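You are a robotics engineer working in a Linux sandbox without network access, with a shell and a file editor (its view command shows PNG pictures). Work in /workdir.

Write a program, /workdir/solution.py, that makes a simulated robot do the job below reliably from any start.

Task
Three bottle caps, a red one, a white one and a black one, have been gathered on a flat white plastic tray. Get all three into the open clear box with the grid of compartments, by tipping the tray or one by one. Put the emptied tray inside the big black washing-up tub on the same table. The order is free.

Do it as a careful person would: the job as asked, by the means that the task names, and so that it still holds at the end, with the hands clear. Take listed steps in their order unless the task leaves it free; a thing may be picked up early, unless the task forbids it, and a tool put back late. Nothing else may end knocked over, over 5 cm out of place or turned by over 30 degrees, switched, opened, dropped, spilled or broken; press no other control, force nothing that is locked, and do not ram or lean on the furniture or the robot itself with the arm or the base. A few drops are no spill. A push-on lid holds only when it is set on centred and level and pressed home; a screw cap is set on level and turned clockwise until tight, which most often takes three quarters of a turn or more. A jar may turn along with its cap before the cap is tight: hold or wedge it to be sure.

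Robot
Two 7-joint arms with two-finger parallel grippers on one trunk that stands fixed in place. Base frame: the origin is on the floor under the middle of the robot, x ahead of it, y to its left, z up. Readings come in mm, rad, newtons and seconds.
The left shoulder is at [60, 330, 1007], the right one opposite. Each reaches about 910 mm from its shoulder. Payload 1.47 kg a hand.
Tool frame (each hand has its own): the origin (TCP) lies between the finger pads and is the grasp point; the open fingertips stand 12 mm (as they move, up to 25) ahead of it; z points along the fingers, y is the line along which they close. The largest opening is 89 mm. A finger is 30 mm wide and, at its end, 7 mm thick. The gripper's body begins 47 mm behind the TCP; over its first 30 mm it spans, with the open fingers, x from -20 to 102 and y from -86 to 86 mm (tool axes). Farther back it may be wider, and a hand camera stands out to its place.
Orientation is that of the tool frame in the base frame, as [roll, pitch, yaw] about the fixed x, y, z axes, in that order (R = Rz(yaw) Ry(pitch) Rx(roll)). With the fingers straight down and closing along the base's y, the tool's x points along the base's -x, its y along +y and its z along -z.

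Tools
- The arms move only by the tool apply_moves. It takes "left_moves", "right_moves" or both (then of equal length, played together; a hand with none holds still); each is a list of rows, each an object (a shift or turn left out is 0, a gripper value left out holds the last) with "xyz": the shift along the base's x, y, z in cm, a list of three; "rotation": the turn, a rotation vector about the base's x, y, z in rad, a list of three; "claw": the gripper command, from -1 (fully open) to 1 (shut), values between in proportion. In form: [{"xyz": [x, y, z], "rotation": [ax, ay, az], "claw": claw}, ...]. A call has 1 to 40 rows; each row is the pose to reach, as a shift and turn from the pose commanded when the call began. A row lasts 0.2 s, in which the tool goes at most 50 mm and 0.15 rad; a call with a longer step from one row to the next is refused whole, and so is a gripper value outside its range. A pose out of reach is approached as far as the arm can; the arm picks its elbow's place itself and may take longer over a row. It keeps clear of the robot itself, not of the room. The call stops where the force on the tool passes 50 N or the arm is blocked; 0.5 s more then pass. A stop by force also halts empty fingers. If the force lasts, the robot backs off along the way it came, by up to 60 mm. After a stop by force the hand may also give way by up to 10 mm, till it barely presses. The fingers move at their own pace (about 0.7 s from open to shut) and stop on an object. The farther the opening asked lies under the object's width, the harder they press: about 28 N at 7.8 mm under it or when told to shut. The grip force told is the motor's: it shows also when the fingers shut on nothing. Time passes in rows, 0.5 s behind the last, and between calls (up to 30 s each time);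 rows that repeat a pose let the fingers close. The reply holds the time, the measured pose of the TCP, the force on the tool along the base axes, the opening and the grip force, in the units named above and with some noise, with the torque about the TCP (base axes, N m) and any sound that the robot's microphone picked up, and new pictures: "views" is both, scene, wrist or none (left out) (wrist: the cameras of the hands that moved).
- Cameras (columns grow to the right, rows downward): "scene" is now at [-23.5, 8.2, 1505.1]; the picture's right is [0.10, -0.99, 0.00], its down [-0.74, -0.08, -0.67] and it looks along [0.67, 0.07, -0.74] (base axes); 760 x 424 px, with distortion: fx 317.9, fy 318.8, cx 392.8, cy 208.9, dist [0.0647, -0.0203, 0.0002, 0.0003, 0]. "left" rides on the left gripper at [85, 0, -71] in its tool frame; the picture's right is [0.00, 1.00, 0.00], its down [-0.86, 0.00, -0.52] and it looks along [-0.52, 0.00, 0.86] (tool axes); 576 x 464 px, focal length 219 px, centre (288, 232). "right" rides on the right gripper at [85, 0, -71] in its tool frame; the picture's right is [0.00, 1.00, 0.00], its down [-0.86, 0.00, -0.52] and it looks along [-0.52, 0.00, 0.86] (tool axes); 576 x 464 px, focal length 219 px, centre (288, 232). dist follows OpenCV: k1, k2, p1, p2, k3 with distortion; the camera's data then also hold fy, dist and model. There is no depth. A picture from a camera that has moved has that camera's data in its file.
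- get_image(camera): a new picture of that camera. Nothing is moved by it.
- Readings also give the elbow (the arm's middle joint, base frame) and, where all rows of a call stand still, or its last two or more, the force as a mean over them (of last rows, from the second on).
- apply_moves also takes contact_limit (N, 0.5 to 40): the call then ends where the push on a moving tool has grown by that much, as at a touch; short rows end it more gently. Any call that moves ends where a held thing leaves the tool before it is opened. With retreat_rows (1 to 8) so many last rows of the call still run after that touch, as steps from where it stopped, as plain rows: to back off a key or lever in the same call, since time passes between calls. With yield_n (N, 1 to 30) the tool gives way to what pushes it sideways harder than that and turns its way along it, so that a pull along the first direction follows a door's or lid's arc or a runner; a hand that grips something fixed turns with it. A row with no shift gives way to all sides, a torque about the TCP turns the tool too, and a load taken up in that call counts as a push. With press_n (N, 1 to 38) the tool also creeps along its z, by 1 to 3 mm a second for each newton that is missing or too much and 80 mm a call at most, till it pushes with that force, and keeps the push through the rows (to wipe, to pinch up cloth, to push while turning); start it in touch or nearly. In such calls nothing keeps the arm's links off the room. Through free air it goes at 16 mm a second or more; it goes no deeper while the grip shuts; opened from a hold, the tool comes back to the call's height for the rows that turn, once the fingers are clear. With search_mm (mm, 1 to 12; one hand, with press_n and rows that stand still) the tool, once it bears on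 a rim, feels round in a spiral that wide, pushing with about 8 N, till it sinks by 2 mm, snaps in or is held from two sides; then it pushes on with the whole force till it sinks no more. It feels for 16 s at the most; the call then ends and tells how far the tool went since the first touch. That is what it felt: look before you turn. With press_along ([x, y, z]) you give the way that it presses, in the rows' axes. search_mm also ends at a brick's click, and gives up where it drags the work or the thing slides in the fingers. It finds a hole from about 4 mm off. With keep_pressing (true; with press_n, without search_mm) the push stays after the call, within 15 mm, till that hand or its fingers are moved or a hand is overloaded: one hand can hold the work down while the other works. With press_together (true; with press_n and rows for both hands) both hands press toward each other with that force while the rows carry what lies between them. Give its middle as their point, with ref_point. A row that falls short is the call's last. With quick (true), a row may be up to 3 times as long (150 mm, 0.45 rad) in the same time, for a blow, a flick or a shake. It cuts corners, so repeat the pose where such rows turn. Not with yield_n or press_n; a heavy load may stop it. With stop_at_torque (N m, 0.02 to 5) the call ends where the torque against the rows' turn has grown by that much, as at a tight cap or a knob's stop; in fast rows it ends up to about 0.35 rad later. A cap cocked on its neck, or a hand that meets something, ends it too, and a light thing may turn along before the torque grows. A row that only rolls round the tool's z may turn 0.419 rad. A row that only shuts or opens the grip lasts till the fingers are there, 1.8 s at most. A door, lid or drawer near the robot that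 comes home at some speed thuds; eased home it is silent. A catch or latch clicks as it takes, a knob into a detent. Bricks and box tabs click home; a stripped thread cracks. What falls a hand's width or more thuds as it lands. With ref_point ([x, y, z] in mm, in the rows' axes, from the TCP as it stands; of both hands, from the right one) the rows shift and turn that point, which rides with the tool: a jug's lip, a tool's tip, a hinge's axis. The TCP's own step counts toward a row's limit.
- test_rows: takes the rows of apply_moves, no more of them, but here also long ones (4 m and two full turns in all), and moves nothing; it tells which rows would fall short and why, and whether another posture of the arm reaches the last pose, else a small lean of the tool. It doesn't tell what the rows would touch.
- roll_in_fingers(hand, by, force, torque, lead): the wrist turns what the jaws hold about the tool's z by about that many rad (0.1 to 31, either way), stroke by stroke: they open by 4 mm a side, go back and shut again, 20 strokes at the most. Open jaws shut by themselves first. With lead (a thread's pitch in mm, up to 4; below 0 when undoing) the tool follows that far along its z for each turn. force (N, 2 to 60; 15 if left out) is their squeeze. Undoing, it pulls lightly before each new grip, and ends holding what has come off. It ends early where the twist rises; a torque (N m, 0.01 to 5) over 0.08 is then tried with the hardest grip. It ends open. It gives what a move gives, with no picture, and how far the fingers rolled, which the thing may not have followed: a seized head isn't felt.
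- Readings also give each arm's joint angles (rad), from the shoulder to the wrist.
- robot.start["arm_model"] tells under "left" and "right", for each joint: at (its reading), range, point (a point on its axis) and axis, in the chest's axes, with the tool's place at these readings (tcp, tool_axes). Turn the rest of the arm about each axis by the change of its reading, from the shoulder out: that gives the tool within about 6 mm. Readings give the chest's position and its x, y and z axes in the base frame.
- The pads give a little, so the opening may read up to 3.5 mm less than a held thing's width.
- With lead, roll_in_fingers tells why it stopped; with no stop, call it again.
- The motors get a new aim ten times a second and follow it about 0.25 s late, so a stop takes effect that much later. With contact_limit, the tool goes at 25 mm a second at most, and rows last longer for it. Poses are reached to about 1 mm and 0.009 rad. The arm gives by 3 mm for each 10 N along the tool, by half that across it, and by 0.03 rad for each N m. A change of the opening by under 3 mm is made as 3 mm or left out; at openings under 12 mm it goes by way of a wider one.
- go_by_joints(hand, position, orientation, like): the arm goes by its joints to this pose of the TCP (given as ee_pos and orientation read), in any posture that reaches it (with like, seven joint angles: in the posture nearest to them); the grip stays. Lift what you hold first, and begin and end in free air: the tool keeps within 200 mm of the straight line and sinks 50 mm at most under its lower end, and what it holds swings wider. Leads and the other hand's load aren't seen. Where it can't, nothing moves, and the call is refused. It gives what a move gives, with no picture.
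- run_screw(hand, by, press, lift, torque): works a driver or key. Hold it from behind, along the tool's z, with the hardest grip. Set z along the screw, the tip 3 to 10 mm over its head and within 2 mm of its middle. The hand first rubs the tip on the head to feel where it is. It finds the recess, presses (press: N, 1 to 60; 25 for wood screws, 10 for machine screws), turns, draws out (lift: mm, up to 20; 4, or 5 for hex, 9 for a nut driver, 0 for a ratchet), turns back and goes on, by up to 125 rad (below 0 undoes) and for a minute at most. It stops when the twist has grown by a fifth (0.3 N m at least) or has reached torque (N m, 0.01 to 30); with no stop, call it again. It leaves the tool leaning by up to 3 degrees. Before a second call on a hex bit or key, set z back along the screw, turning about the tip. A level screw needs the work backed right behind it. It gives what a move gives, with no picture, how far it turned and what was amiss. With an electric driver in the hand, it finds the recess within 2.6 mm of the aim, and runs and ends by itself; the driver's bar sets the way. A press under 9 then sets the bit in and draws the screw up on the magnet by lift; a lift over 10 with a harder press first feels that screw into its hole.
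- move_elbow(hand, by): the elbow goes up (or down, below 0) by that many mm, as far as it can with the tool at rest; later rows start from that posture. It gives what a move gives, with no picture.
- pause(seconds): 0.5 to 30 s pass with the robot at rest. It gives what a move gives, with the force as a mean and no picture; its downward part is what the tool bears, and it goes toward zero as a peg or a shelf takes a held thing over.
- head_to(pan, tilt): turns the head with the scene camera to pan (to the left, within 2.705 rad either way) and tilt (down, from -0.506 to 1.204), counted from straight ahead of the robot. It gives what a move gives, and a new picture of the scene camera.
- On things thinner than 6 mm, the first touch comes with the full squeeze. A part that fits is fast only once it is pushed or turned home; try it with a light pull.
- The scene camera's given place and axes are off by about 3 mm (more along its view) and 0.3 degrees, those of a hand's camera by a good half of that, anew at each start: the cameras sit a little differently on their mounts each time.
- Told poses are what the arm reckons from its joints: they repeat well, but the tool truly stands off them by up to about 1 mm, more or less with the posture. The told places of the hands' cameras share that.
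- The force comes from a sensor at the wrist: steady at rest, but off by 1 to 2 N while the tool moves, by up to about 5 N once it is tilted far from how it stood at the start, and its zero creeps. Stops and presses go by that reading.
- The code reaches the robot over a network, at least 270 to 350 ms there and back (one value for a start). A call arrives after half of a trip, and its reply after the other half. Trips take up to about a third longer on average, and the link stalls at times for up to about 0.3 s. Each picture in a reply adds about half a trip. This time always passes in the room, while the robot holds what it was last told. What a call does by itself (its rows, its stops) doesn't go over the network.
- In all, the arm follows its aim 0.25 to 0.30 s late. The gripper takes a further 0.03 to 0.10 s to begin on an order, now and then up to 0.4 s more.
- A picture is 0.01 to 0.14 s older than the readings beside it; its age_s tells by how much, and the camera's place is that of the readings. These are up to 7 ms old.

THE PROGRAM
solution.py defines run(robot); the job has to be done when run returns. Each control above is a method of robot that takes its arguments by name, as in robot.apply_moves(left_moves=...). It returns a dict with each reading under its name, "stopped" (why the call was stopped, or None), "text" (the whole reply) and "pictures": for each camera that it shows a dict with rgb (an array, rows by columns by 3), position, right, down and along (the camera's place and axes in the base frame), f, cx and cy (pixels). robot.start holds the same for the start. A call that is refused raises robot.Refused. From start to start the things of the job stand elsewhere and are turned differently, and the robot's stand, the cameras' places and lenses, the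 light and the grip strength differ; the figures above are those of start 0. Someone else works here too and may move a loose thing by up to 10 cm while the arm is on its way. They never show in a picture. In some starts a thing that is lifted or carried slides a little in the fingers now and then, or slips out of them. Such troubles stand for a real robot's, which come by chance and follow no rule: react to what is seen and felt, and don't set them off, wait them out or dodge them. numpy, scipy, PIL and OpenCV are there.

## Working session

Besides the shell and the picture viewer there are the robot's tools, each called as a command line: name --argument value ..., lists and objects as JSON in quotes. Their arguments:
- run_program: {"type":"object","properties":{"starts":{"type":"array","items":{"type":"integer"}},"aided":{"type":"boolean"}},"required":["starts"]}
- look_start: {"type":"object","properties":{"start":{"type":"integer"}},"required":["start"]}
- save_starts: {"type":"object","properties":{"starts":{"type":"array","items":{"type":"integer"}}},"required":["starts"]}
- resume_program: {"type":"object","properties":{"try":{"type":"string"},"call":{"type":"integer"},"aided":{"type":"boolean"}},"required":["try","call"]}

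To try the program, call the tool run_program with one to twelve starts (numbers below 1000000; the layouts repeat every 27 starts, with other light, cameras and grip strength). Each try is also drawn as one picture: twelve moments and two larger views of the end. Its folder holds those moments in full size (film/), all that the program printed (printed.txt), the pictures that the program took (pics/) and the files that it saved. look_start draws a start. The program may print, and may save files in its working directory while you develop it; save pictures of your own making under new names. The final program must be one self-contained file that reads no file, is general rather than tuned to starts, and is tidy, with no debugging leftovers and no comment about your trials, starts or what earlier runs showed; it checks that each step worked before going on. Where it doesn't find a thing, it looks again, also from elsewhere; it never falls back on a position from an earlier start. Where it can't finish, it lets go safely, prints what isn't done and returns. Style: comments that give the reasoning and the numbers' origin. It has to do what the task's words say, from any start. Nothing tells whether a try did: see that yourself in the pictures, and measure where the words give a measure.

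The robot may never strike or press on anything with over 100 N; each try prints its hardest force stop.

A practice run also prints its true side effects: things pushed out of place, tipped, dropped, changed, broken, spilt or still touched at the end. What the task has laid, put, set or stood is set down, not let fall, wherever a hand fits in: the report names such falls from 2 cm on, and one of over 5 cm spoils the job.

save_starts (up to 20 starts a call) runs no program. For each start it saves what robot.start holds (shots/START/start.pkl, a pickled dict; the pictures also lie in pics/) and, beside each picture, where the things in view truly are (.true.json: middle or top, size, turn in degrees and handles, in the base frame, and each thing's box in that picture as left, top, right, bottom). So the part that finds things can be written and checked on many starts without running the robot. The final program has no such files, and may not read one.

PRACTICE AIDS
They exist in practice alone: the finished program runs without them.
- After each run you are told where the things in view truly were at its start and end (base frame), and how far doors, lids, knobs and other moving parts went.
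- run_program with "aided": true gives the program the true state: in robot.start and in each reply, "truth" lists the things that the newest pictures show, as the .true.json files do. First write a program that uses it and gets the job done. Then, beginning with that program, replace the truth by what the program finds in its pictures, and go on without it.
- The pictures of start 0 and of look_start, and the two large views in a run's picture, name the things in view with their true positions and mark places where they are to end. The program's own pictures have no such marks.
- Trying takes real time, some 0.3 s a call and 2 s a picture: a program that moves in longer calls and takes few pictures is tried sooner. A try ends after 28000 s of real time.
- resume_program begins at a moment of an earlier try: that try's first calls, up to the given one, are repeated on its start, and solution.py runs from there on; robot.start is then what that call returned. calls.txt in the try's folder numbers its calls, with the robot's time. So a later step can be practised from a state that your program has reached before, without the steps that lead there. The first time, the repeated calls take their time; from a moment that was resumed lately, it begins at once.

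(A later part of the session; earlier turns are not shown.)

```bash
cd /workdir; cat src/40_job.py
```

```text
# ----------------------------------------------------------------------------
# The job
# ----------------------------------------------------------------------------
HOVER = 58.0            # over a grasp: the fingertips are then well above any cap
TILTS = np.radians(np.arange(-20, 41, 4))   # of the hand that holds a cap
OVERHANG = 58.0         # of the tray: 37 under a slanted finger, the rest keeps it off the table
GRIP_AT = np.array([10.0, -15.0])   # the TCP from the middle of the tray's near side
BITE = 30.0             # how far the fingertips then reach in from that side
STEEP = np.radians(50)  # the tray goes into the tub so steeply that the hand stays over the rim


def tray_balls(half):
    """The tray's rim, in its own frame."""
    rim, _ = outline(half - 6, TRAY_CORNER - 6, 56)
    return np.c_[rim + UP * TRAY_THICK / 2, np.full(len(rim), 8.0)]


def facing(tray, direction):
    """The tray's place with x across the side that lies most nearly in `direction`,
    and its half sizes in these axes."""
    quarters = round(wrap(direction - tray.yaw) / (np.pi / 2))
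    half = TRAY_HALF[::-1] if quarters % 2 else TRAY_HALF
    return replace(tray, yaw=wrap(tray.yaw + quarters * np.pi / 2)), half


def grip_point(half):
    """Where the TCP lies in the frame of the tray that it holds."""
    return np.array([GRIP_AT[0] - half[0], GRIP_AT[1], TRAY_THICK / 2])


def hand_level(slant):
    """In the tray's axes: pads on its faces, fingers turned by `slant` from x toward -y.
    The camera is on their right, which is away from the table."""
    along = np.array([np.cos(slant), -np.sin(slant), 0.0])
    return np.c_[np.cross(-UP, along), -UP, along]


def tips_at(point, R, width):
    """The TCP's place that brings the middle between the fingertips to a point."""
    return point - R[..., 2] * tip_ahead(width)


def tip_drop(tilt):
    """How far a fingertip's corner lies under its middle; a finger is 30 wide."""
    return 15 * np.abs(np.sin(tilt))


def cap_foot_to_tips(tilt):
    """The fingertips take a cap 6 mm over its foot, or higher to keep their corners off it."""
    return np.maximum(6.0, 2.5 + tip_drop(tilt))


def held_cap(colour, tilt):
    """A ball for the cap, in the frame of the tool that holds it."""
    across, high = CAPS[colour]
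    middle = hand_down(0, tilt)[2] * (high / 2 - cap_foot_to_tips(tilt)) + UP * tip_ahead(across)
    return np.array([[*middle, 0.4 * across]])


class Job:
    def __init__(self, robot):
        self.robot = robot
        self.readings = dict(robot.start)
        self.left = Arm(robot, "left", self.readings)
        self.right = Arm(robot, "right", self.readings)
        self.tray = self.box = self.tub = self.edge = None
        self.edge_seen = False
        self.table_z, self.table_felt = TABLE_GUESS, False
        self.head_shift = np.zeros(3)   # the head camera's error, as the hand camera shows it
        self.caps = {}          # colour -> Place, of those seen outside the box
        self.cell_of = {}       # colour -> compartment, of those seen in the box
        self.doubted = {}       # name -> Place at which a thing failed to show
        self.tray_lifted = self.tray_done = False

    # ---------------------------------------------------------------- the room
    def room(self, table=True, box=True, tray=True):
        """What the arms must keep clear of."""
        blocks = lid_blocks(self.box) + [block(self.edge, [FREE_STRIP + 200, 0, 150], [200, 1500, 150]),
                                         upright_block(self.tub, TUB_HALF, TUB_HIGH)]
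        if table:
            blocks.append(block(self.edge, [450, 0, -75], [450, 1500, 75]))
        if box:
            blocks.append(upright_block(self.box, BOX_HALF, BOX_HIGH))
        if tray:
            blocks.append(upright_block(self.tray, TRAY_HALF, TRAY_THICK))
        return blocks

    def cap_blocks(self, but=None):
        """Two crossed squares under each cap make a star that is close to its circle."""
        return [upright_block(replace(place, yaw=yaw), [0.42 * CAPS[colour][0]] * 2, CAPS[colour][1])
                for colour, place in self.caps.items() if colour != but for yaw in (0, np.pi / 4)]

    def over_table(self, load, start):
        """A test for poses: the load's middle stays over the table, so that it cannot fall
        to the floor. It may be as near to the edge as it is at the start."""
        def deep(p, R):
            return self.edge.to_local(p + R @ load[:, :3].mean(axis=0))[..., 0]

        least = min(60.0, deep(*start) - 3)
        return lambda p, R: deep(p, R) > least

    def carry(self, arm, goal):
        """Slower than an empty hand; the wide tray gets more room, as it may shift in the fingers."""
        if arm is self.left:
            blocks, margin = self.room(tray=False) + [RIGHT_SHOULDER_BLOCK], 28
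        else:
            blocks, margin = self.room() + self.cap_blocks(), 22
        if arm.gripping:
            arm.travel(goal, blocks, margin=margin, step=25, wish=self.over_table(arm.load, arm.pose))
        if not arm.gripping:
            raise Setback(f"the {arm.hand} hand has lost its load")

    def let_go(self, arm):
        """Sets what a hand still holds down where it was taken, or else under the hand."""
        if arm.hold and arm.gripping:
            p, R = arm.hold.pose
            try:
                self.carry(arm, (p + UP * 25, R))
            except Setback as why:
                print(why)
            if arm.gripping:
                arm.feel(arm.shifted(UP * (p[2] - 15 - arm.pose[0][2])), force=3, step=3)
            arm.fingers(arm.hold.opening)
            arm.back_off(arm.hold.away)
        arm.hold = None

    def withdraw(self, arm):
        """To the parking pose: round the things if their places are known, else over them."""
        if way_length(arm.pose, parking(arm.hand)) < 20:
            return
        if self.edge:
            try:
                return arm.travel(parking(arm.hand), self.room() + self.cap_blocks())
            except Setback as why:
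                print(why)
        arm.park()

    def set_table_height(self, z):
        rise, self.table_z = UP * (z - self.table_z), z
        self.tray, self.box, self.tub, self.edge = (
            place.shifted(rise) for place in (self.tray, self.box, self.tub, self.edge))
        self.caps = {colour: place.shifted(rise) for colour, place in self.caps.items()}

    def feel_table(self, pose, gap):
        """Goes down past a pose at which the fingertips should be `gap` over what lies below,
        and corrects the table's height by where they touch. Tells the correction."""
        p, R = pose
        if not self.right.feel((p - UP * (gap + 9), R), force=3):
            return 0.0
        error = self.right.pose[0][2] - (p[2] - gap)
        if error > 8:
            raise Setback("something is under the fingers")
        self.set_table_height(self.table_z + error)
        self.table_felt = True
        return error

    # ---------------------------------------------------------------- looking
    def head_view(self, picture=None):
        picture = picture or self.robot.get_image(camera="scene")["pictures"]["scene"]
        return View(picture, np.vstack([self.left.bulk(), self.right.bulk()]), self.head_shift)

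    def survey(self):
        """Finds tray, box and tub with the head camera, turning the head for what it misses.
        Then the hand camera, which is more exact, looks at the tray; the head's error there is
        much the same all over the table. Gives that view."""
        found = {}
        for pan, tilt in ((0.0, 0.75), (-0.4, 0.75), (0.4, 0.75), (0.0, 0.5), (0.0, 1.0)):
            self.readings.update(self.robot.head_to(pan=pan, tilt=tilt))
            found = find_things(self.head_view(self.readings["pictures"]["scene"]), self.table_z, found)
            if len(found) == 3:
                break
        if (pan, tilt) != (0.0, 0.75):
            self.readings.update(self.robot.head_to(pan=0.0, tilt=0.75))
        if len(found) < 3:
            raise Setback("not found: " + ", ".join(sorted({"tray", "box", "tub"} - set(found))))
        self.tray, self.box, self.tub = found["tray"], found["box"], found["tub"]
        if not self.edge_seen:      # till it is seen from above: just short of the nearest thing
            self.edge = Place(min(self.tray.x - 130, self.tub.x - 170), 0.0, self.table_z)
        view = self.look_at_tray()
        error = self.tray.origin - found["tray"].origin
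        if np.linalg.norm(error) < 22:      # else it was moved between the two looks
            self.head_shift += error
            self.box, self.tub = self.box.shifted(error), self.tub.shifted(error)
        return view

    def look_down_at(self, arm, point, distance, yaw=None):
        """A view from about `distance` over a point, with the point in the part of the
        picture that the fingers leave free: 14 degrees above its middle."""
        toward = np.arctan2(*(point - SHOULDER[arm.hand])[1::-1])
        yaw = toward if yaw is None else yaw
        options = np.array([(yaw + swing, tilt, far) for swing in np.radians(np.arange(-90, 91, 15))
                            for tilt in np.radians([17, 25, 35, 45, 55]) for far in (0, 30, 60, 100)])
        R = np.array([hand_down(a, tilt) for a, tilt, _ in options])
        sight = R @ [-np.sin(np.radians(17)), 0, np.cos(np.radians(17))]
        p = point - sight * (distance + options[:, 2:]) - R @ CAMERA_AT
        blocks = self.room() + self.cap_blocks()
        gap = clearance(arm.hand, p, R, hand_balls(OPEN), blocks)
        cost = 0.3 * np.abs(options[:, 0] - yaw) + options[:, 1] + options[:, 2] / 250
        cost[gap < 28] = np.inf
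        best = np.argmin(cost)
        if np.isinf(cost[best]):
            raise Setback("no place to look from")
        arm.travel((p[best], R[best]), blocks, OPEN)
        return arm.look()

    def look_at_tray(self):
        """The tray and the table's edge, from straight above."""
        for _ in range(3):
            last = self.tray
            view = self.look_down_at(self.right, last.origin - [25, 0, 0], 270, self.edge.yaw)
            error = 0.0 if self.edge_seen else range_error(view, last)      # at the first look
            view.eye += error * view.axes[:, 2]
            tray = find_again(TRAY, view, last)
            if tray is None:
                break
            self.tray = tray
            self.right.range_error += error
            if tray.apart(last) < 30:
                if not self.edge_seen and (edge := find_edge(view, tray)):
                    self.edge, self.edge_seen = edge, True
                return view
        raise Setback("the tray is not where it was")

    def check_tray(self, may_be_hidden=False):
        """That it has stayed put, by the head camera, which is good to about 10 mm."""
        seen = find_again(TRAY, self.head_view(), self.tray)
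        if DEBUG2: print('check', seen and round(seen.apart(self.tray), 1), np.round(LAST[:2], 2))  #DEV
        if not (seen.apart(self.tray) < 13 if seen else may_be_hidden):
            self.doubt("the tray", self.tray)

    def doubt(self, name, place):
        """A setback for a thing that fails to show at its place. But if it has been found there
        again after such a setback, it has not been moved: it only shows badly."""
        if name not in self.doubted or place.apart(self.doubted[name]) > 8:
            self.doubted[name] = place
            raise Setback(f"{name} is not where it was")

    def cap_in(self, view, colour, near=None):
        """A cap that a view shows outside the box: anywhere, or within 12 mm of a place."""
        spots = table_spots(view, self.tray, self.box, self.tub, self.edge)
        if near is None:
            return find_cap(view, colour, spots)
        cap = find_cap(view, colour, spots[np.linalg.norm((spots - near.origin)[:, :2], axis=1) < 12])
        return cap if cap and cap.apart(near) < 12 else None

    def caps_to_do(self):
        return [colour for colour in CAPS if colour not in self.cell_of]

    def note_caps(self, view):
        """Updates the caps that a view shows outside the box, and tells which these are."""
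        seen = {colour: place for colour in self.caps_to_do() if (place := self.cap_in(view, colour))}
        self.caps.update(seen)
        return seen

    def free_cells(self):
        return [k for k in range(len(CELLS)) if k not in self.cell_of.values()]

    def search_cap(self, colour, lost_at):
        """Looks where the cap was lost, in the box, on the tray and then along the table.
        Tray and box are located anew in each view, as they may be what was moved. Screws can
        pass for a cap, so the search goes on till two views show it in the same compartment."""
        spots = [np.r_[lost_at[:2], self.table_z], self.box.origin, self.tray.origin]
        sweep = [self.edge.to_base([deep, along, 0]) for deep in (90, 270)
                 for along in self.edge.to_local(self.tray.origin)[1] + np.array([-220, 0, 220, 400])]
        cells = []
        for spot in spots + sorted(sweep, key=lambda other: np.linalg.norm(other - spots[0])):
            try:
                view = self.look_down_at(self.right, spot, 240)
            except Setback:
                continue
            box = find_again(BOX_NEAR, view, self.box, 0.5)
            self.box, self.tray = box or self.box, find_again(TRAY, view, self.tray, 0.5) or self.tray
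            if colour in self.note_caps(view):
                return
            if box and (cell := cell_with_cap(view, colour, box, list(range(len(CELLS))))) is not None:
                cells.append(cell)
                if cells.count(cell) == 2:
                    break
        if cells:
            self.cell_of[colour] = cells[-1]

    # ---------------------------------------------------------------- the caps
    def releases(self, colour, tilts):
        """Ways to bring a cap into a free compartment, the best first: (cell, tilt, TCP pose in
        the box's frame). Upright and low is best; where the box is far or its lid is in the
        way, the hand tilts, lets go a little higher, or keeps to the side away from the lid."""
        across, _ = CAPS[colour]
        width = across + 4
        spare = 0.45 * (CELL_HALF - across / 2)
        options = np.array([(cell, yaw, tilt, higher, aside)
                            for cell in self.free_cells() for yaw in np.radians(np.arange(0, 360, 15))
                            for tilt in tilts
                            for higher, aside in ((0, 0), (9, 0), (0, spare), (13, spare))])
        cell, yaw, tilt, higher, aside = options.T
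        local = np.array([hand_down(a, t) for a, t in zip(yaw, tilt)])
        # Just behind their ends the fingers are 12 mm thick. Opened inside a compartment, which
        # is 67 wide, they would wedge between its walls and lift the box. So they stop level
        # with the rim, and only the cap hangs in.
< truncated lines 301-359 >
... raise Setback(f"no way to bring the {colour} cap into the box")

    def take_cap(self, colour):
        """Tells the hand's tilt."""
        arm, across, planned = self.right, CAPS[colour][0], self.caps[colour]
        tilt, (p, R), width = self.plan_cap(colour)
        arm.travel((p + UP * HOVER, R), self.room() + self.cap_blocks(), width)
        seen = self.cap_in(arm.look(), colour, planned)
        if not seen:
            self.doubt(f"the {colour} cap", planned)
            seen = planned
        p = p + seen.origin - planned.origin
        self.caps[colour] = seen
        arm.move((p + UP * 30, R), step=15)
        if self.table_felt:
            arm.move((p, R), step=5, touch=4)
        else:
            gap = cap_foot_to_tips(tilt) - tip_drop(tilt) + (tip_ahead(across) - tip_ahead(width)) * np.cos(tilt)
            p = p + UP * self.feel_table((p, R), gap)
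            arm.move((p, R), step=5)
        view = arm.look()
        if not self.cap_in(view, colour, seen) and self.cap_in(view, colour):
            self.doubt(f"the {colour} cap", planned)
        arm.fingers(across - 6)     # a firm hold, short of the full squeeze
        if not arm.gripping:        # on its side it is narrower
            arm.fingers(0)
        if not arm.gripping:
            arm.fingers(width)
            raise Setback(f"missed the {colour} cap")
        del self.caps[colour]
        arm.hold = Hold(held_cap(colour, tilt), (p, R), width, UP * HOVER)
        arm.move((p + UP * HOVER, R), step=15)
        return tilt

    def box_has_stayed(self):
        """Locates the box from over a compartment. So near, only a part of it shows; that will
        do to confirm its place, but a new place is taken from higher up."""
        def same(box):
            return box and box.apart(last) < 14 and abs(wrap(box.yaw - last.yaw)) < 0.1

        last = self.box
        box = find_again(BOX_NEAR, self.right.look(), last, 0.12)
        if not same(box):
            self.right.back_off(UP * 140)
            box = find_again(BOX_NEAR, self.right.look(), last) or find_again(BOX, self.head_view(), last)
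        if box is None:
            raise Setback("the box is not where it was")
        self.box = box
        return same(box)

    def put_cap(self, colour, tilt):
        arm = self.right
        for _ in range(4):      # the box, too, may be moved meanwhile
            plan = self.reachable_release(colour, tilt, arm.pose)
            if plan is None:
                raise Setback("no compartment is in reach")
            cell, at, local = plan
            self.carry(arm, self.over_box(at, local))
            if self.box_has_stayed():
                break
        else:
            raise Setback("the box does not stay put")
        arm.move(self.over_box(at, local))
        p, R = self.box.to_base(at), self.box.axes @ local
        if arm.feel((p, R), force=3, step=3):
            # Cap or finger has met the top of a wall: ease off, so as not to drag the box.
            if arm.pose[0][2] - p[2] > 14:
                raise Setback(f"the {colour} cap did not go in")
            arm.move(arm.shifted(UP * 2))
        arm.fingers(max(arm.width, CAPS[colour][0]) + 4)
        arm.hold = None
        arm.move(self.over_box(at, local), step=10)
        if cell_with_cap(arm.look(), colour, self.box, [cell]) is None:
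            raise Setback(f"the {colour} cap is not seen in its compartment")
        self.cell_of[colour] = cell

    def move_cap(self, colour):
        """After a setback the hand is emptied and the cap is looked for afresh."""
        arm, lost_at = self.right, self.tray.origin
        for _ in range(4):
            if colour not in self.caps:
                self.search_cap(colour, lost_at)
            if colour not in self.caps:     # it is in the box, or nowhere to be seen
                return
            try:
                return self.put_cap(colour, self.take_cap(colour))
            except Setback as why:
                print(why)
                arm.back_off(UP * 30)
                self.let_go(arm)
                self.caps.pop(colour, None)
                lost_at = arm.pose[0]

    def move_caps(self):
        """In up to three rounds: a cap that others hem in may be free once they are gone."""
        for _ in range(3):
            try:
                self.caps = {}
                self.note_caps(self.survey())
                for colour in self.caps_to_do():
                    self.move_cap(colour)
            except Setback as why:
                print(why)
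            if not self.caps_to_do():
                return
            self.withdraw(self.right)

    # ---------------------------------------------------------------- the tray
    def tray_grip(self, tray):
        """The left hand's hold on the side of the tray that overhangs, or None:
        (the tray's place turned to face the table, its half sizes, the fingers' slant).
        Slanted fingers keep the wrist off the robot's other arm."""
        tray, half = facing(tray, self.edge.yaw)
        blocks = self.room(tray=False) + [RIGHT_SHOULDER_BLOCK]
        for slant in np.radians([38, 45, 30, 52, 20, 10]):
            p, R = tray.to_base(grip_point(half)), tray.axes @ hand_level(slant)
            poses = np.array([p, p - 65 * R[:, 2]]), np.array([R, R])
            if clearance("left", *poses, hand_balls(60), blocks).min() > 7:
                return tray, half, slant
        return None

    def slide_is_clear(self, start, end):
        rim = tray_balls(facing(self.tray, start.yaw)[1])[:, :3]
        swept = np.vstack([(1 - k) * start.to_base(rim) + k * end.to_base(rim) for k in np.linspace(0.2, 1, 9)])
        return not (within(self.box, BOX_HALF, swept, 12).any() or within(self.tub, TUB_HALF, swept).any())

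    def next_slide(self):
        """Where to slide the tray next on its way to a place at the edge that the left hand
        can take it from: straight out if it can, else first along the table."""
        tray, half = facing(self.tray, self.edge.yaw)
        deep, along, _ = self.edge.to_local(tray.origin)
        # Its middle stays 34 mm or more inside the edge, so that it cannot tip.
        goal_deep = half[0] - OVERHANG

        def at(x, y, yaw):
            return Place(*self.edge.to_base([x, y, 0]), yaw)

        for aside in sorted(range(-400, 401, 20), key=abs):
            goal = at(goal_deep, along + aside, self.edge.yaw)
            if not self.tray_grip(at(goal_deep + 5, along + aside, self.edge.yaw)):
                continue
            for corner in (at(deep, along + aside, tray.yaw), at(goal_deep, along, self.edge.yaw)):
                if self.slide_is_clear(tray, corner) and self.slide_is_clear(corner, goal):
                    return corner if corner.apart(tray) > 8 else goal
        raise Setback("no way to slide the tray to the table's edge")

    def slide_tray(self, goal):
        """Sets two fingertips down behind the tray and draws it along. With two points on a
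        straight side it follows the hand, also round a curve of 200 mm radius."""
        arm, width = self.right, 64.0
        shift = goal.origin - self.tray.origin
        tray, half = facing(self.tray, np.arctan2(-shift[1], -shift[0]))
        most = np.linalg.norm(shift) / 200
        goal = replace(goal, yaw=tray.yaw + np.clip(wrap(goal.yaw - tray.yaw, np.pi / 2), -most, most))
        for tilt, yaw in product(np.radians([0, 8, -8, 16, -16, 24, -24, 32, 40]), (0, np.pi)):
            # The fingers' edges are 15 mm from their middle; they come down 14 mm behind the tray.
            local = hand_down(yaw, tilt)
            start, end = ((place.to_base(tips_at([half[0] + 15 + gap, 0, tip_drop(tilt) + 3], local, width)),
                           place.axes @ local) for place, gap in ((tray, 14), (goal, 12 * abs(np.sin(tilt)))))
            poses = between(start, end, [0, 0, 0.25, 0.5, 0.75, 1, 1])
            poses[0][[0, -1]] += UP * 35
            if min(clearance("right", *poses, hand_balls(width), self.room(table=False, tray=False)).min(),
                   clearance("right", *poses, body_balls(width), self.room()).min()) > 10:
                break
        else:
            raise Setback("no room for the fingers behind the tray")
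        p, R = start
        arm.travel((p + UP * 35, R), self.room(), width)
        arm.move((p + UP * 18, R), step=10)
        error = UP * self.feel_table(start, 3)
        arm.move((p + error, R))
        self.check_tray(may_be_hidden=True)
        arm.move((end[0] + error, end[1]), step=8)
        self.tray = Place(goal.x, goal.y, self.table_z, self.tray.yaw + goal.yaw - tray.yaw)
        arm.move(arm.shifted(goal.axes[:, 0] * 8 + UP * 35), step=10)

    def bring_tray_to_edge(self):
        for _ in range(6):
            if self.tray_grip(self.tray):
                return
            self.slide_tray(self.next_slide())
            self.look_at_tray()
        raise Setback("the tray would not come to the edge")

    def take_tray(self):
        """Tells the tray's half sizes as it is held, and the fingers' slant."""
        arm = self.left
        tray, half, slant = self.tray_grip(self.tray)
        p, R = tray.to_base(grip_point(half)), tray.axes @ hand_level(slant)
        away = -65 * R[:, 2]
        arm.travel((p + away, R), self.room() + [RIGHT_SHOULDER_BLOCK], 60)
        self.check_tray()
        try:
            arm.move((p, R), step=5, touch=5)
            self.check_tray()
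            arm.fingers(0)
            if not arm.gripping or arm.width > TRAY_THICK + 8:
                raise Setback("missed the tray")
        except Setback:
            arm.fingers(60)
            arm.back_off(p + away - arm.pose[0])
            raise
        rim = tray_balls(half)
        arm.hold = Hold(np.c_[(rim[:, :3] - grip_point(half)) @ hand_level(slant), rim[:, 3]], (p, R), 60, away)
        self.tray_lifted = True
        arm.move((p + UP * 25, R), step=8)
        return half, slant

    def lay_tray(self, half, slant):
        """The hand cannot lie level in the tub. So the tray's far side is stood on the floor
        by the left wall, the jaws open, and the near side rides down on the lower finger."""
        arm = self.left

        def slope(angle):
            return self.tub.axes @ about_z(np.pi / 2) @ turn([0, angle, 0])

        def foot(short):
            return self.tub.to_base([0, TUB_FOOT[1] - short, TUB_FLOOR])

        def on_finger(short, angle, ramp, slant, bite, width=OPEN):
            """The tray at `angle`, its near side `bite` up from the tip of the lower finger,
            which slopes by `ramp`."""
            side = foot(short) + slope(angle) @ [-2 * half[0], -8, 0]
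            R = slope(ramp) @ hand_level(slant)
            tip = side + slope(ramp) @ [bite, -bite * np.tan(slant), 0]
            return tip - R @ [0, width / 2, tip_ahead(width)], R

        for _ in range(3):      # the tub may be moved meanwhile
            self.tub = replace(self.tub, yaw=wrap(self.tub.yaw, np.pi))
            p = foot(15) + slope(STEEP) @ (grip_point(half) - [half[0], 0, 0])
            R = slope(STEEP) @ hand_level(slant)
            self.carry(arm, (p + self.tub.axes @ [0, -25, TUB_HIGH + 28], R))
            seen = find_again(TUB, self.head_view(), self.tub)
            if seen is None or seen.apart(self.tub) < 18:
                break
            self.tub = seen
        else:
            raise Setback("the tub does not stay put")
        try:
            # The tray may have slid out by most of the bite, so the last 35 mm are felt.
            arm.move((p + self.tub.axes @ [0, -18, 33], R), step=5, touch=5)
            arm.feel((p - UP * 3, R), force=2.5)
            arm.fingers(17)
            arm.hold = None
            widths = np.linspace(17, OPEN, 10).tolist()
            arm.play([on_finger(15, STEEP, STEEP, slant, BITE, width) for width in widths], widths)
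            # The finger slopes little while the tray is high, so that it does not push the tray
            # away; at the end it stands steeper, to keep the hand's linkage off the right wall.
            deg = np.pi / 180
            stages = np.array([[15, STEEP, STEEP, slant, BITE],
                               [9, 30 * deg, 54 * deg, min(slant, 28 * deg), BITE],
                               [7, 11 * deg, 60 * deg, 20 * deg, BITE],
                               [7, 6.5 * deg, 68 * deg, 20 * deg, 14]])
            arm.play([on_finger(*(a + (b - a) * k)) for a, b in zip(stages, stages[1:])
                      for k in np.linspace(0, 1, 13)[1:]])
            arm.move(arm.shifted(-30 * slope(68 * deg)[:, 0]), step=5)
        finally:
            arm.play(arm.line(arm.shifted(self.tub.axes @ [0, 20, 150]), 25))

    def check_tub(self):
        """With the hand camera from two heights, then with the head."""
        for distance in (300, 400):
            if tray_in_tub(self.look_down_at(self.left, self.tub.origin, distance), self.tub):
                return True
        self.withdraw(self.left)
        return tray_in_tub(self.head_view(), self.tub)

    def move_tray(self):
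        """After a setback the tray is put back, if it is still held, and looked for afresh."""
        for attempt in range(5):
            try:
                view = self.survey() if attempt or self.caps_to_do() else self.look_at_tray()
                if any(within(self.tray, TRAY_HALF, cap.origin) for cap in self.note_caps(view).values()):
                    return print("a cap is still on the tray and would fall off it")
                self.bring_tray_to_edge()
                self.withdraw(self.right)
                self.lay_tray(*self.take_tray())
            except Setback as why:
                print(why)
                self.let_go(self.left)
                self.right.back_off(UP * 30)
                self.withdraw(self.right)
            self.tray_done = self.tray_lifted and self.check_tub()
            if self.tray_done:
                return
            self.withdraw(self.left)

    # ---------------------------------------------------------------- all of it
    def do(self):
        if not self.left.park():    # the other arm may be in its way
            self.right.park()
            self.left.park()
        self.right.park()
        self.move_caps()
        self.move_tray()

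    def finish(self):
        """Empties both hands and takes them clear."""
        for arm in (self.right, self.left):
            self.let_go(arm)
            self.withdraw(arm)


def run(robot):
    job = Job(robot)
    for part in (job.do, job.finish):
        try:
            part()
        except (Setback, robot.Refused) as why:
            print(f"stopped: {why}")
    undone = [f"the {colour} cap was not seen in the box" for colour in job.caps_to_do()]
    if not job.tray_done:
        undone.append("the tray was not seen lying in the tub")
    print("NOT DONE: " + "; ".join(undone) if undone else "Done: the caps are in the box, the tray is in the tub.")
```

```bash
cd /workdir; cat src/20_vision.py
```

```text
# ----------------------------------------------------------------------------
# Seeing. There is no depth, but every thing has a known shape and stands on a
# known plane. So its outline is projected into the picture for many places,
# and the place wins at which the picture's edges run along that outline.
# ----------------------------------------------------------------------------
class View:
    """A picture with its camera. `hidden` are balls that block the sight, such as the fingers;
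    `shift` corrects the camera's told place."""

    def __init__(self, picture, hidden=(), shift=0.0):
        self.picture = picture
        self.eye = np.array(picture["position"], float) + shift
        self.axes = np.c_[picture["right"], picture["down"], picture["along"]]
        # Logarithms turn exposure and shade into offsets; the 8 drowns the grain in the dark.
        red, green, blue = np.log(picture["rgb"].astype(np.float32) + 8).transpose(2, 0, 1)
        light = (red + green + blue) / 3
        self.layers = {"light": light, "dark": -light, "red": red - (green + blue) / 2,
                       "green": green - (red + blue) / 2,
                       # Faint, sharp edges, magnified and rid of soft shadows.
                       "crisp": 12 * (light - cv2.GaussianBlur(light, (0, 0), 3))}
        self.white = np.percentile(light, 93)       # the hand's white body fills a tenth of its picture
        self.open = np.zeros(light.shape, np.float32)
        self.open[3:-3, 3:-3] = 1
        for ball in hidden:
            depth = (ball[:3] - self.eye) @ self.axes[:, 2]
            if depth > ball[3]:
                middle = tuple(int(v) for v in self.pixels(ball[:3]))
                cv2.circle(self.open, middle, int(picture["f"] * ball[3] / depth) + 3, 0, -1)
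        self.slopes = {}

    def pixels(self, points):
        x, y, depth = np.moveaxis((points - self.eye) @ self.axes, -1, 0)
        x, y = x / np.maximum(depth, 1), y / np.maximum(depth, 1)
        k1, k2, p1, p2, k3 = self.picture.get("dist", np.zeros(5))
        r = np.minimum(x * x + y * y, 3)    # far outside the picture the lens model folds back
        gain = 1 + r * (k1 + r * (k2 + r * k3))
        x, y = (x * gain + 2 * p1 * x * y + p2 * (r + 2 * x * x),
                y * gain + 2 * p2 * x * y + p1 * (r + 2 * y * y))
        f = self.picture["f"]
        return np.clip(np.stack([self.picture["cx"] + f * x,
                                 self.picture["cy"] + self.picture.get("fy", f) * y], -1), -9999, 9999)

    @staticmethod
    def read(image, pixels):
        flat = pixels.reshape(-1, 2).astype(np.float32)
        rows = np.resize(flat, (len(flat) // 512 + 1, 512, 2))      # remap takes no long rows
        values = cv2.remap(image, rows, None, cv2.INTER_LINEAR).reshape(-1, *image.shape[2:])
        return values[:len(flat)].reshape(pixels.shape[:-1] + image.shape[2:])

    def shows(self, points):
        return self.read(self.open, self.pixels(points)) > 0.9

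    def level(self, layer, points):
        """A layer's value at points; nan where they are hidden."""
        return np.where(self.shows(points), self.read(self.layers[layer], self.pixels(points)), np.nan)

    def slope(self, layer, blur):
        """The layer's gradient, scaled so that a sharp step of 1 gives 1."""
        if (layer, blur) not in self.slopes:
            down, right = np.gradient(cv2.GaussianBlur(self.layers[layer], (0, 0), blur))
            self.slopes[layer, blur] = np.dstack([right, down]) * np.float32(2.5 * blur)
        return self.slopes[layer, blur]

    def blur_for(self, step, point):
        """The blur, in pixels, that lets a search in steps of `step` mm miss nothing."""
        size = 0.6 * step * self.picture["f"] / np.linalg.norm(point - self.eye)
        return 2.0 ** np.round(np.log2(max(size, 1)))


def slab(half, corner, high, count, origin=(0, 0, 0), axes=np.eye(3), foot=None, without=None):
    """The upper and the lower rim of a slab with rounded corners, as rows of (point, way along
    the rim, normal of the face, normal of the side). `without` is a side to leave out."""
    top, normal = outline(np.array(half, float), corner, count)
    base = top if foot is None else top * [*(foot / half), 1]
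    side = unit(normal * high - UP * np.sum((top - base) * normal, axis=1, keepdims=True))
    rims = np.concatenate([np.stack([points, np.cross(face, normal), face + 0 * normal, side], axis=1)
                           for points, face in ((top + UP * high, UP), (base, -UP))])
    if without is not None:
        rims = rims[rims[:, 3] @ without < 0.9]
    rims = rims @ axes.T
    rims[:, 0] += origin
    return rims


def sight_through(eye, points, middle, axes, half):
    """Where lines of sight enter and leave a block, as shares of the way from the eye to the
    points. A line that misses the block leaves before it enters."""
    eye, sight = (eye - middle) @ axes, (points - eye) @ axes + 1e-6
    near, far = (-half - eye) / sight, (half - eye) / sight
    return np.minimum(near, far).max(axis=-1), np.maximum(near, far).min(axis=-1)


@dataclass(frozen=True)
class Shape:
    rims: np.ndarray
    layer: str              # it stands out from its surroundings in this layer
    period: float           # the turn after which it looks the same; 0 if it is round
    least: float            # the mean agreement that it takes to be believed
    parts: tuple = ()       # blocks just inside its parts; where these overlap, rims show no step

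    @property
    def radius(self):
        return np.linalg.norm(self.rims[:, 0, :2], axis=1).max()

    def agreement(self, view, places, blur, faint=0.12, parts=()):
        """For places (n x 4), how well the picture's edges follow the outline: the sum over its
        points of -1 to 1, the number of points that show, and the number it has. Edges with
        a step under `faint` count for less; points before or behind `parts` do not count."""
        points, along, face, side = self.rims.transpose(1, 0, 2)
        axes = turn(places[:, 3:] * UP)
        eye = np.einsum("ni,nij->nj", view.eye - places[:, :3], axes)
        # A rim lies on the outline where just one of the two surfaces that meet in it shows.
        sense = (np.sign(eye @ face.T - np.sum(face * points, axis=1))
                 - np.sign(eye @ side.T - np.sum(side * points, axis=1))) / 2
        which, k = np.nonzero(sense)
        for part in parts:
            misses = np.greater(*sight_through(eye[which], points[k], *part))
            which, k = which[misses], k[misses]
        at = places[which, :3] + np.einsum("nij,nj->ni", axes[which], points[k])
        pixels = view.pixels(at)
        way = unit(view.pixels(at + np.einsum("nij,nj->ni", axes[which], along[k])) - pixels)
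        slope = view.read(view.slope(self.layer, blur), pixels)
        inward = sense[which, k] * (slope[:, 0] * way[:, 1] - slope[:, 1] * way[:, 0])
        fit = inward / np.sqrt(np.sum(slope ** 2, axis=1) + faint ** 2)
        if self.layer == "crisp":       # of either sign; the high power keeps chance down
            fit = fit ** 4
        shown = view.read(view.open, pixels)
        return [np.bincount(which, weights, len(places)) for weights in (fit * shown, shown, None)]

    def score(self, view, places, blur):
        """A point that shows and does not agree speaks against a place; a hidden one is silent."""
        batches = [self.agreement(view, places[k:k + 4000], blur) for k in range(0, len(places), 4000)]
        return np.concatenate([fit - 0.25 * shown for fit, shown, _ in batches])

    def settle(self, view, place, step):
        """Climbs to the nearest best place, in ever smaller steps and with ever less blur."""
        swings = (0, -1 / self.radius, 1 / self.radius) if self.period else (0,)
        moves = np.array(list(product((0, -1, 1), (0, -1, 1), (0,), swings)))
        for _ in range(60):
            # Strong edges must not level off here, or the peak would be flat.
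            fit, _, _ = self.agreement(view, place + step * moves, view.blur_for(step, place[:3]), 0.8)
            best = np.argmax(fit)
            place, step = place + step * moves[best], step if best else step / 2
            if step < 0.3:
                break
        return place

    def peaks(self, view, places, step):
        """The eight best of places that lie `step` apart, no two of them next to each other."""
        score = self.score(view, places, view.blur_for(step, places[:, :3].mean(axis=0)))
        for _ in range(8):
            if np.isfinite(score.max()):
                peak = places[np.argmax(score)]
                swing = np.abs(wrap(places[:, 3] - peak[3], self.period or 1)) * self.radius
                score[np.maximum(np.linalg.norm(places[:, :2] - peak[:2], axis=1), swing) < 2.5 * step] = -np.inf
                yield self.settle(view, peak, step / 2)

    def best(self, view, places, share, accept=lambda place: True):
        """(score, place) of the best of these exact places. The place is None if none is to
        be believed; for that, at least `share` of its outline has to show."""
        best = 0.0, None
        for place in places:
            blur = view.blur_for(2.5, place[:3])
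            (fit,), (shown,), (count,) = self.agreement(view, place[None], blur, parts=self.parts)
            score = (fit - 0.4 * shown) / count
            if DEBUG: print('   ', place.round(1), round(fit / max(shown, 1), 2), round(shown / count, 2), round(score, 3), accept(Place(*place)))  #DEV
            if shown > share * count and fit > self.least * shown and score > best[0] and accept(Place(*place)):
                best = score, Place(*place)
                LAST[:2] = fit / shown, shown / count  #DEV
        return best


DEBUG = False  #DEV
DEBUG2 = False  #DEV
LAST = [0, 0]  #DEV
INFO = []  #DEV
# Shapes are as large as they look, which for tray and caps is up to 2 mm off what the fingers feel.
TRAY = Shape(slab(TRAY_HALF + 1.7, TRAY_CORNER - 2.5, TRAY_THICK, 64), "light", np.pi, 0.6)
LID_AXES = turn([np.pi / 2 - LID_LEAN, 0.0, 0.0])   # its y runs up the lid, its z toward the box
LID_AT = HINGE + LID_AXES @ [0, LID_LONG / 2, -LID_THICK]
LATCH_AT = HINGE + LID_AXES @ [0, LID_LONG + LATCH_HALF[1], 7]
LID_HALF = np.array([BOX_HALF[0], LID_LONG / 2])
# The box agrees by 0.78 or more; turned the wrong way, parts of it still give about 0.6.
BOX = Shape(
    np.concatenate([slab(BOX_HALF, BOX_CORNER, BOX_HIGH, 72, foot=BOX_HALF - [2, 1], without=[0, 1, 0]),
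                    slab(LID_HALF, BOX_CORNER, LID_THICK, 48, LID_AT, LID_AXES, without=[0, -1, 0]),
                    slab(LATCH_HALF, 2, 2, 16, LATCH_AT, LID_AXES, without=[0, -1, 0])]),
    "light", 2 * np.pi, 0.66,
    parts=((UP * BOX_HIGH / 2, np.eye(3), np.r_[BOX_HALF - 5, BOX_HIGH / 2 - 2]),
           (LID_AT + LID_AXES[:, 2] * LID_THICK / 2, LID_AXES, np.r_[LID_HALF - 3, LID_THICK / 2 - 1]),
           (LATCH_AT + LID_AXES[:, 2], LID_AXES, np.r_[LATCH_HALF - 2, 0.5])))
# From near by, the partitions show as well. A compartment is a slab's upper rim turned inside out.
BOX_NEAR = replace(BOX, least=0.4, parts=(), rims=np.concatenate([BOX.rims] + [
    slab([CELL_HALF] * 2, 2, CELL_HIGH, 16, origin=[*cell, 0])[:16] * [[1], [-1], [1], [-1]]
    for cell in CELLS]))
# The tub's glossy rim is as bright as the table, so it is the dark mouth inside it that shows.
TUB = Shape(np.concatenate([
    slab(TUB_MOUTH, TUB_CORNER, TUB_HIGH + 3, 80, foot=TUB_FOOT - [0, 4]),
    slab(TUB_MOUTH, TUB_CORNER, 0.1, 60, origin=UP * (TUB_HIGH + 3))]), "dark", np.pi, 0.5)


def standing(radius, high, layer, least=0.75, foot=None, lifted=0.0):
    rims = slab([radius] * 2, radius, high, 32, UP * lifted, foot=np.full(2, foot or radius))
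    return Shape(rims, layer, 0, least)


def on_side(radius, high, layer, least=0.8):
    """Seen edge-on, its two rims are just two lines. So the seams between the facets of its wall
    are added, which close the outline."""
    rims = slab([radius] * 2, radius, high, 32)
    foot, _, _, out = rims[32:].transpose(1, 0, 2)
    facets = out @ about_z(np.pi / 32), out @ about_z(-np.pi / 32)
    seams = [np.stack([foot + UP * high * k, UP + 0 * foot, *facets], axis=1) for k in (0.2, 0.4, 0.6, 0.8)]
    rims = np.concatenate([rims, *seams]) @ turn([np.pi / 2, 0, 0]).T
    rims[:, 0] += [0, high / 2, radius + 1]
    return Shape(rims, layer, np.pi, least)


# How a cap can look, the likeliest first, as (shape, height of its middle, tone): one that has
# fallen may lie any way up. The red one is wider at its mouth than at its top. Upside down
# on a light ground, the white one shows best by the dark disc of its mouth. On its side on the
# tray, only a faint outline shows; it agrees by 0.75 or more, the tray's corners by up to 0.7.
CAP_LOOKS = {
    "black": [(standing(15.5, 20, "dark"), 15, "black"), (on_side(15.5, 20, "dark"), 16, "black")],
    "red": [(standing(19.5, 20, "red", foot=20.5), 15, "red"), (standing(21, 20, "red", 0.68, foot=19), 20, "red"),
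            (on_side(20, 20, "red"), 21, "red")],
    "white": [(standing(22, 16, "light", 0.8), 12, "white"), (standing(20, 0.1, "dark", lifted=16), 16, "liner"),
              (on_side(22, 16, "light"), 23, "white"), (on_side(22, 16, "crisp", 0.73), 23, "white on white")]}


def grid(xs, ys, z, yaws=(0.0,)):
    return np.stack(np.meshgrid(xs, ys, z, yaws, indexing="ij"), axis=-1).reshape(-1, 4)


def span(middle, reach, step):
    return middle + step * np.arange(-(reach // step), reach // step + 1)


def turned(shape, spots, step):
    """Each of the spots (n x 3) with every turn of the shape, its rim going by `step`."""
    yaws = np.arange(0, shape.period, step / shape.radius) if shape.period else [0.0]
    return np.vstack([np.c_[spots, np.full(len(spots), yaw)] for yaw in yaws])


def within(place, half, points, margin=0.0):
    return np.all(np.abs(place.to_local(points)[..., :2]) < half + margin, axis=-1)


def find_things(view, z, found):
    """Adds what a picture of the whole table shows of tray, box and tub to those found."""
    step = 12.0
    spots = grid(np.arange(380, 1000, step), np.arange(-750, 750, step), z)[:, :3]
    spots = spots[view.shows(spots)]
    smooth = view.read(cv2.medianBlur(view.layers["light"], 5), view.pixels(spots))
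    table = np.median(smooth)       # most of that region is table top
    found = dict(found)
    # Among all the clutter on the table, chance agrees with the tray by up to 0.75, the tub by 0.6.
    for name, shape, likely in (("tray", replace(TRAY, least=0.78), smooth > table + 0.3),
                                ("box", BOX, smooth > table + 0.15),
                                ("tub", replace(TUB, least=0.65), smooth < table - 0.5)):
        for other in found.values():
            likely &= np.linalg.norm(spots - other.origin, axis=1) > 150
        if name not in found and likely.any():
            _, place = shape.best(view, shape.peaks(view, turned(shape, spots[likely], 1.5 * step), step), 0.6)
            if place:
                found[name] = place
    return found


def peaks_near(shape, view, last):
    """The best places to which a thing can have been moved."""
    step = 12.0
    return shape.peaks(view, grid(span(last.x, MOVED, step), span(last.y, MOVED, step), last.z,
                                  span(last.yaw, 0.6, step / shape.radius)), step)


def find_again(shape, view, last, share=0.3):
    """A thing that is where it was last seen or has been moved from there; None if not seen."""
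    unmoved = [shape.settle(view, np.r_[last.origin, last.yaw], 4.0)]
    # That it was moved has to be shown by a third of its outline and by a clear lead, also over
    # an old place that barely shows. The box shifted by one compartment still agrees by 0.55.
    strict = replace(shape, least=max(shape.least, 0.62))
    score, moved = strict.best(view, peaks_near(shape, view, last), max(share, 0.33))
    return moved if score > 1.1 * shape.best(view, unmoved, 0)[0] else shape.best(view, unmoved, share)[1]


def range_error(view, tray):
    """A camera's place is told least well along its view. From above, that makes the tray look
    too large or too small, as if it lay higher or lower; the height that fits gives the error."""
    peak = next(peaks_near(TRAY, view, tray))
    places = np.array([TRAY.settle(view, peak + [0, 0, up, 0], 4.0) for up in span(0, 14, 1)])
    fit, _, _ = TRAY.agreement(view, places, 1.0, 0.8)
    return (tray.z - places[np.argmax(fit), 2]) / view.axes[2, 2]


def has_tone(tone, view, middles, across):
    """Whether the picture has a cap's tone round these points (n x 3). Upside down, the red and
    the white cap show a beige liner, so their colour is sought along spokes, out to the rim."""
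    spokes = np.array([0.15, 0.3, 0.38, 0.44, 0.5, 0.85])[:, None, None] * outline(np.ones(2), 1.0, 8)[0]
    pixels = view.pixels(middles[:, None, None] + across * spokes)
    redness, light = (view.read(view.layers[layer], pixels) for layer in ("red", "light"))
    reddest, lightest = (np.median(values[:, :-1].max(axis=1), axis=1) for values in (redness, light))
    inside, around = np.median(light[:, 0], axis=1), np.median(light[:, -1], axis=1)
    LAST[2:] = reddest[0], (inside - around)[0], (lightest - around)[0], inside[0] - view.white  #DEV
    # Red caps read 0.45 to 1.5 in redness, all else under 0.25. Against the picture's white,
    # the white cap reads -0.3 or more (-0.7 in the hand's shade), a liner -0.5 to -0.9, and the
    # black cap -1 or less even where its top is glossy.
    tests = {"black": (inside < view.white - 0.88) & (inside < around - 0.2),
             "liner": (inside > view.white - 1.05) & (inside < around - 0.12),
             "white": lightest > around + 0.35,
             "white top": (inside > view.white - 0.75) & (inside > around - 0.25),
             "white on white": (inside > view.white - 0.35) & (around > view.white - 0.85)}
    return view.shows(middles) & (reddest > 0.4 if tone == "red" else (reddest < 0.35) & tests[tone])


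def find_white_top(view, spots):
    """On the tray the white cap has no outline of one sign. But its top is an even disc, 41 mm
    across, and all round it the light changes one way or the other: at the bevel, in its shadow."""
    soft = cv2.GaussianBlur(view.layers["light"], (0, 0), 0.8)
    rings = np.array([12, 17, 21, 22.5, 24])[:, None, None] * outline(np.ones(2), 1.0, 24)[0]

    def rimmed(tops):
        pixels = view.pixels(tops[:, None, None] + rings)
        light, shown = view.read(soft, pixels), view.read(view.open, pixels).min(axis=1) > 0.9
        count = np.maximum(shown.sum(axis=1), 16)       # a third of it may be hidden
        rough = np.sqrt(np.sum(shown * (light[:, 1] - light[:, 0]) ** 2, axis=1) / count)
        change = np.abs(light[:, 2:] - light[:, 1:2]).max(axis=1)
        return np.sum(shown * change ** 2 / (change ** 2 + (0.005 + 2 * rough[:, None]) ** 2), axis=1) / count

    across, top = CAPS["white"][0], UP * CAPS["white"][1]
    tops = spots[has_tone("white top", view, spots + top, across)] + top
    for keep, step in ((300, 1.5), (10, 0.5)):
        if not len(tops):
            return None
        tops = tops[np.argsort(-rimmed(tops))[:keep]]
        tops = (tops[:, None] + grid(span(0, step, step), span(0, step, step), 0)[:, :3]).reshape(-1, 3)
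    score = rimmed(tops)
    has_tone("white top", view, tops[np.argmax(score)][None], across)  #DEV
    LAST[:2] = score.max(), 9  #DEV
    # The cap scores 0.85 or more, corners of the tray and of the box up to 0.78.
    return Place(*(tops[np.argmax(score)] - top)) if score.max() > 0.81 else None


def find_cap(view, colour, spots):
    """A cap at one of the spots (n x 3, about 4 mm apart), or None."""
    if colour == "white" and (cap := find_white_top(view, spots)):
        return cap
    across = CAPS[colour][0]
    for shape, middle, tone in CAP_LOOKS[colour]:
        def toned(place):
            return has_tone(tone, view, (place.origin + UP * middle)[None], across)[0]

        likely = spots[has_tone(tone, view, spots + UP * middle, across)]
        if len(likely):
            _, cap = shape.best(view, shape.peaks(view, turned(shape, likely, 8), 4.0), 0.45, toned)
            if cap:
                INFO.append((0, tone[0] + ("s" if shape.period else "") + ("c" if shape.layer == "crisp" else ""), LAST[0], toned(cap), *LAST[2:]))  #DEV
                return cap
    return None


def table_spots(view, tray, box, tub, edge):
    """Where a cap can stand within 330 mm of the camera's foot: on the tray or the free table,
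    and not behind the box, its lid or the tub, whose parts could be taken for it."""
    spots = grid(span(view.eye[0], 330, 4), span(view.eye[1], 330, 4), edge.z)[:, :3]
    deep, on_tray = edge.to_local(spots)[:, 0], within(tray, TRAY_HALF, spots)
    spots[on_tray, 2] += TRAY_THICK
    spots = spots[(on_tray | (deep > 0)) & (deep < FREE_STRIP - 20)]
    for thing in [*lid_blocks(box), upright_block(box, BOX_HALF + 5, BOX_HIGH),
                  upright_block(tub, TUB_HALF - 15, TUB_HIGH)]:
        enters, leaves = sight_through(view.eye, spots + UP * 15, *thing)
        spots = spots[np.maximum(enters, 0) > np.minimum(leaves, 1)]
    return spots


def cell_with_cap(view, colour, box, cells):
    """The one of these compartments in which the cap lies, or None. Screws lie 4 to 8 mm
    over the table there, and the cap's middle cannot come closer to a wall than its radius."""
    play = CELL_HALF - CAPS[colour][0] / 2 + 5
    spots = np.vstack([grid(span(u, play, 3), span(v, play, 3), 7.0)[:, :3] for u, v in CELLS[cells]])
    cap = find_cap(view, colour, box.to_base(spots))
    if cap is None:
        return None
    off = np.abs(CELLS[cells] - box.to_local(cap.origin)[:2]).max(axis=1)
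    return cells[np.argmin(off)] if off.min() < play + 5 else None


def find_edge(view, tray):
    """The table's front edge in a picture from above, as a place whose x points into the table:
    the line across which the colour changes all along it. Bands 4 to 16 mm to either side are
    compared, so that the thin gaps between the planks do not count."""
    along = np.r_[-300:-125:8, 125:300:8]       # left and right of the tray, which may cover it

    def change(places, depths):
        axes = turn(places[:, 3:] * UP)
        line = places[:, None, :3] + along[:, None] * axes[:, None, :, 1]
        inside, outside = (line[:, :, None] + side * np.array(depths)[:, None] * axes[:, None, None, :, 0]
                           for side in (1, -1))
        steps = [np.median(view.level(layer, outside), axis=2) - np.median(view.level(layer, inside), axis=2)
                 for layer in ("light", "green")]
        size = np.hypot(steps[0], 4 * steps[1])     # the ground is greener; hue steps are small
        size = size / np.hypot(size, 0.35)
        return np.nansum(size, axis=1), np.isfinite(size).sum(axis=1)

    places = grid(np.arange(tray.x - 300, tray.x, 4), tray.y, tray.z, np.radians(np.arange(-20, 21, 1.0)))
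    total, shown = change(places, [4, 10, 16])
    best = np.argmax(total - 0.4 * shown)
    if shown[best] < 12 or total[best] < 0.5 * shown[best]:
        return None
    x, _, _, yaw = places[best]
    places = grid(span(x, 8, 0.5), tray.y, tray.z, span(yaw, 0.03, 0.004))
    return Place(*places[np.argmax(change(places, [1.5])[0])])


def tray_in_tub(view, tub):
    """In the tub's shade the tray is grey, but still well lighter than the black floor.
    Three heights allow for the camera's error along its view."""
    def on_floor(place):
        return within(tub, TUB_FOOT - 45, place.origin)

    for up in (0, 5, -5):
        spots = tub.to_base(grid(span(0, 40, 8), span(0, 70, 8), TUB_FLOOR + up)[:, :3])
        if TRAY.best(view, TRAY.peaks(view, turned(TRAY, spots, 12), 8.0), 0.3, on_floor)[1]:
            return True
    return False
```

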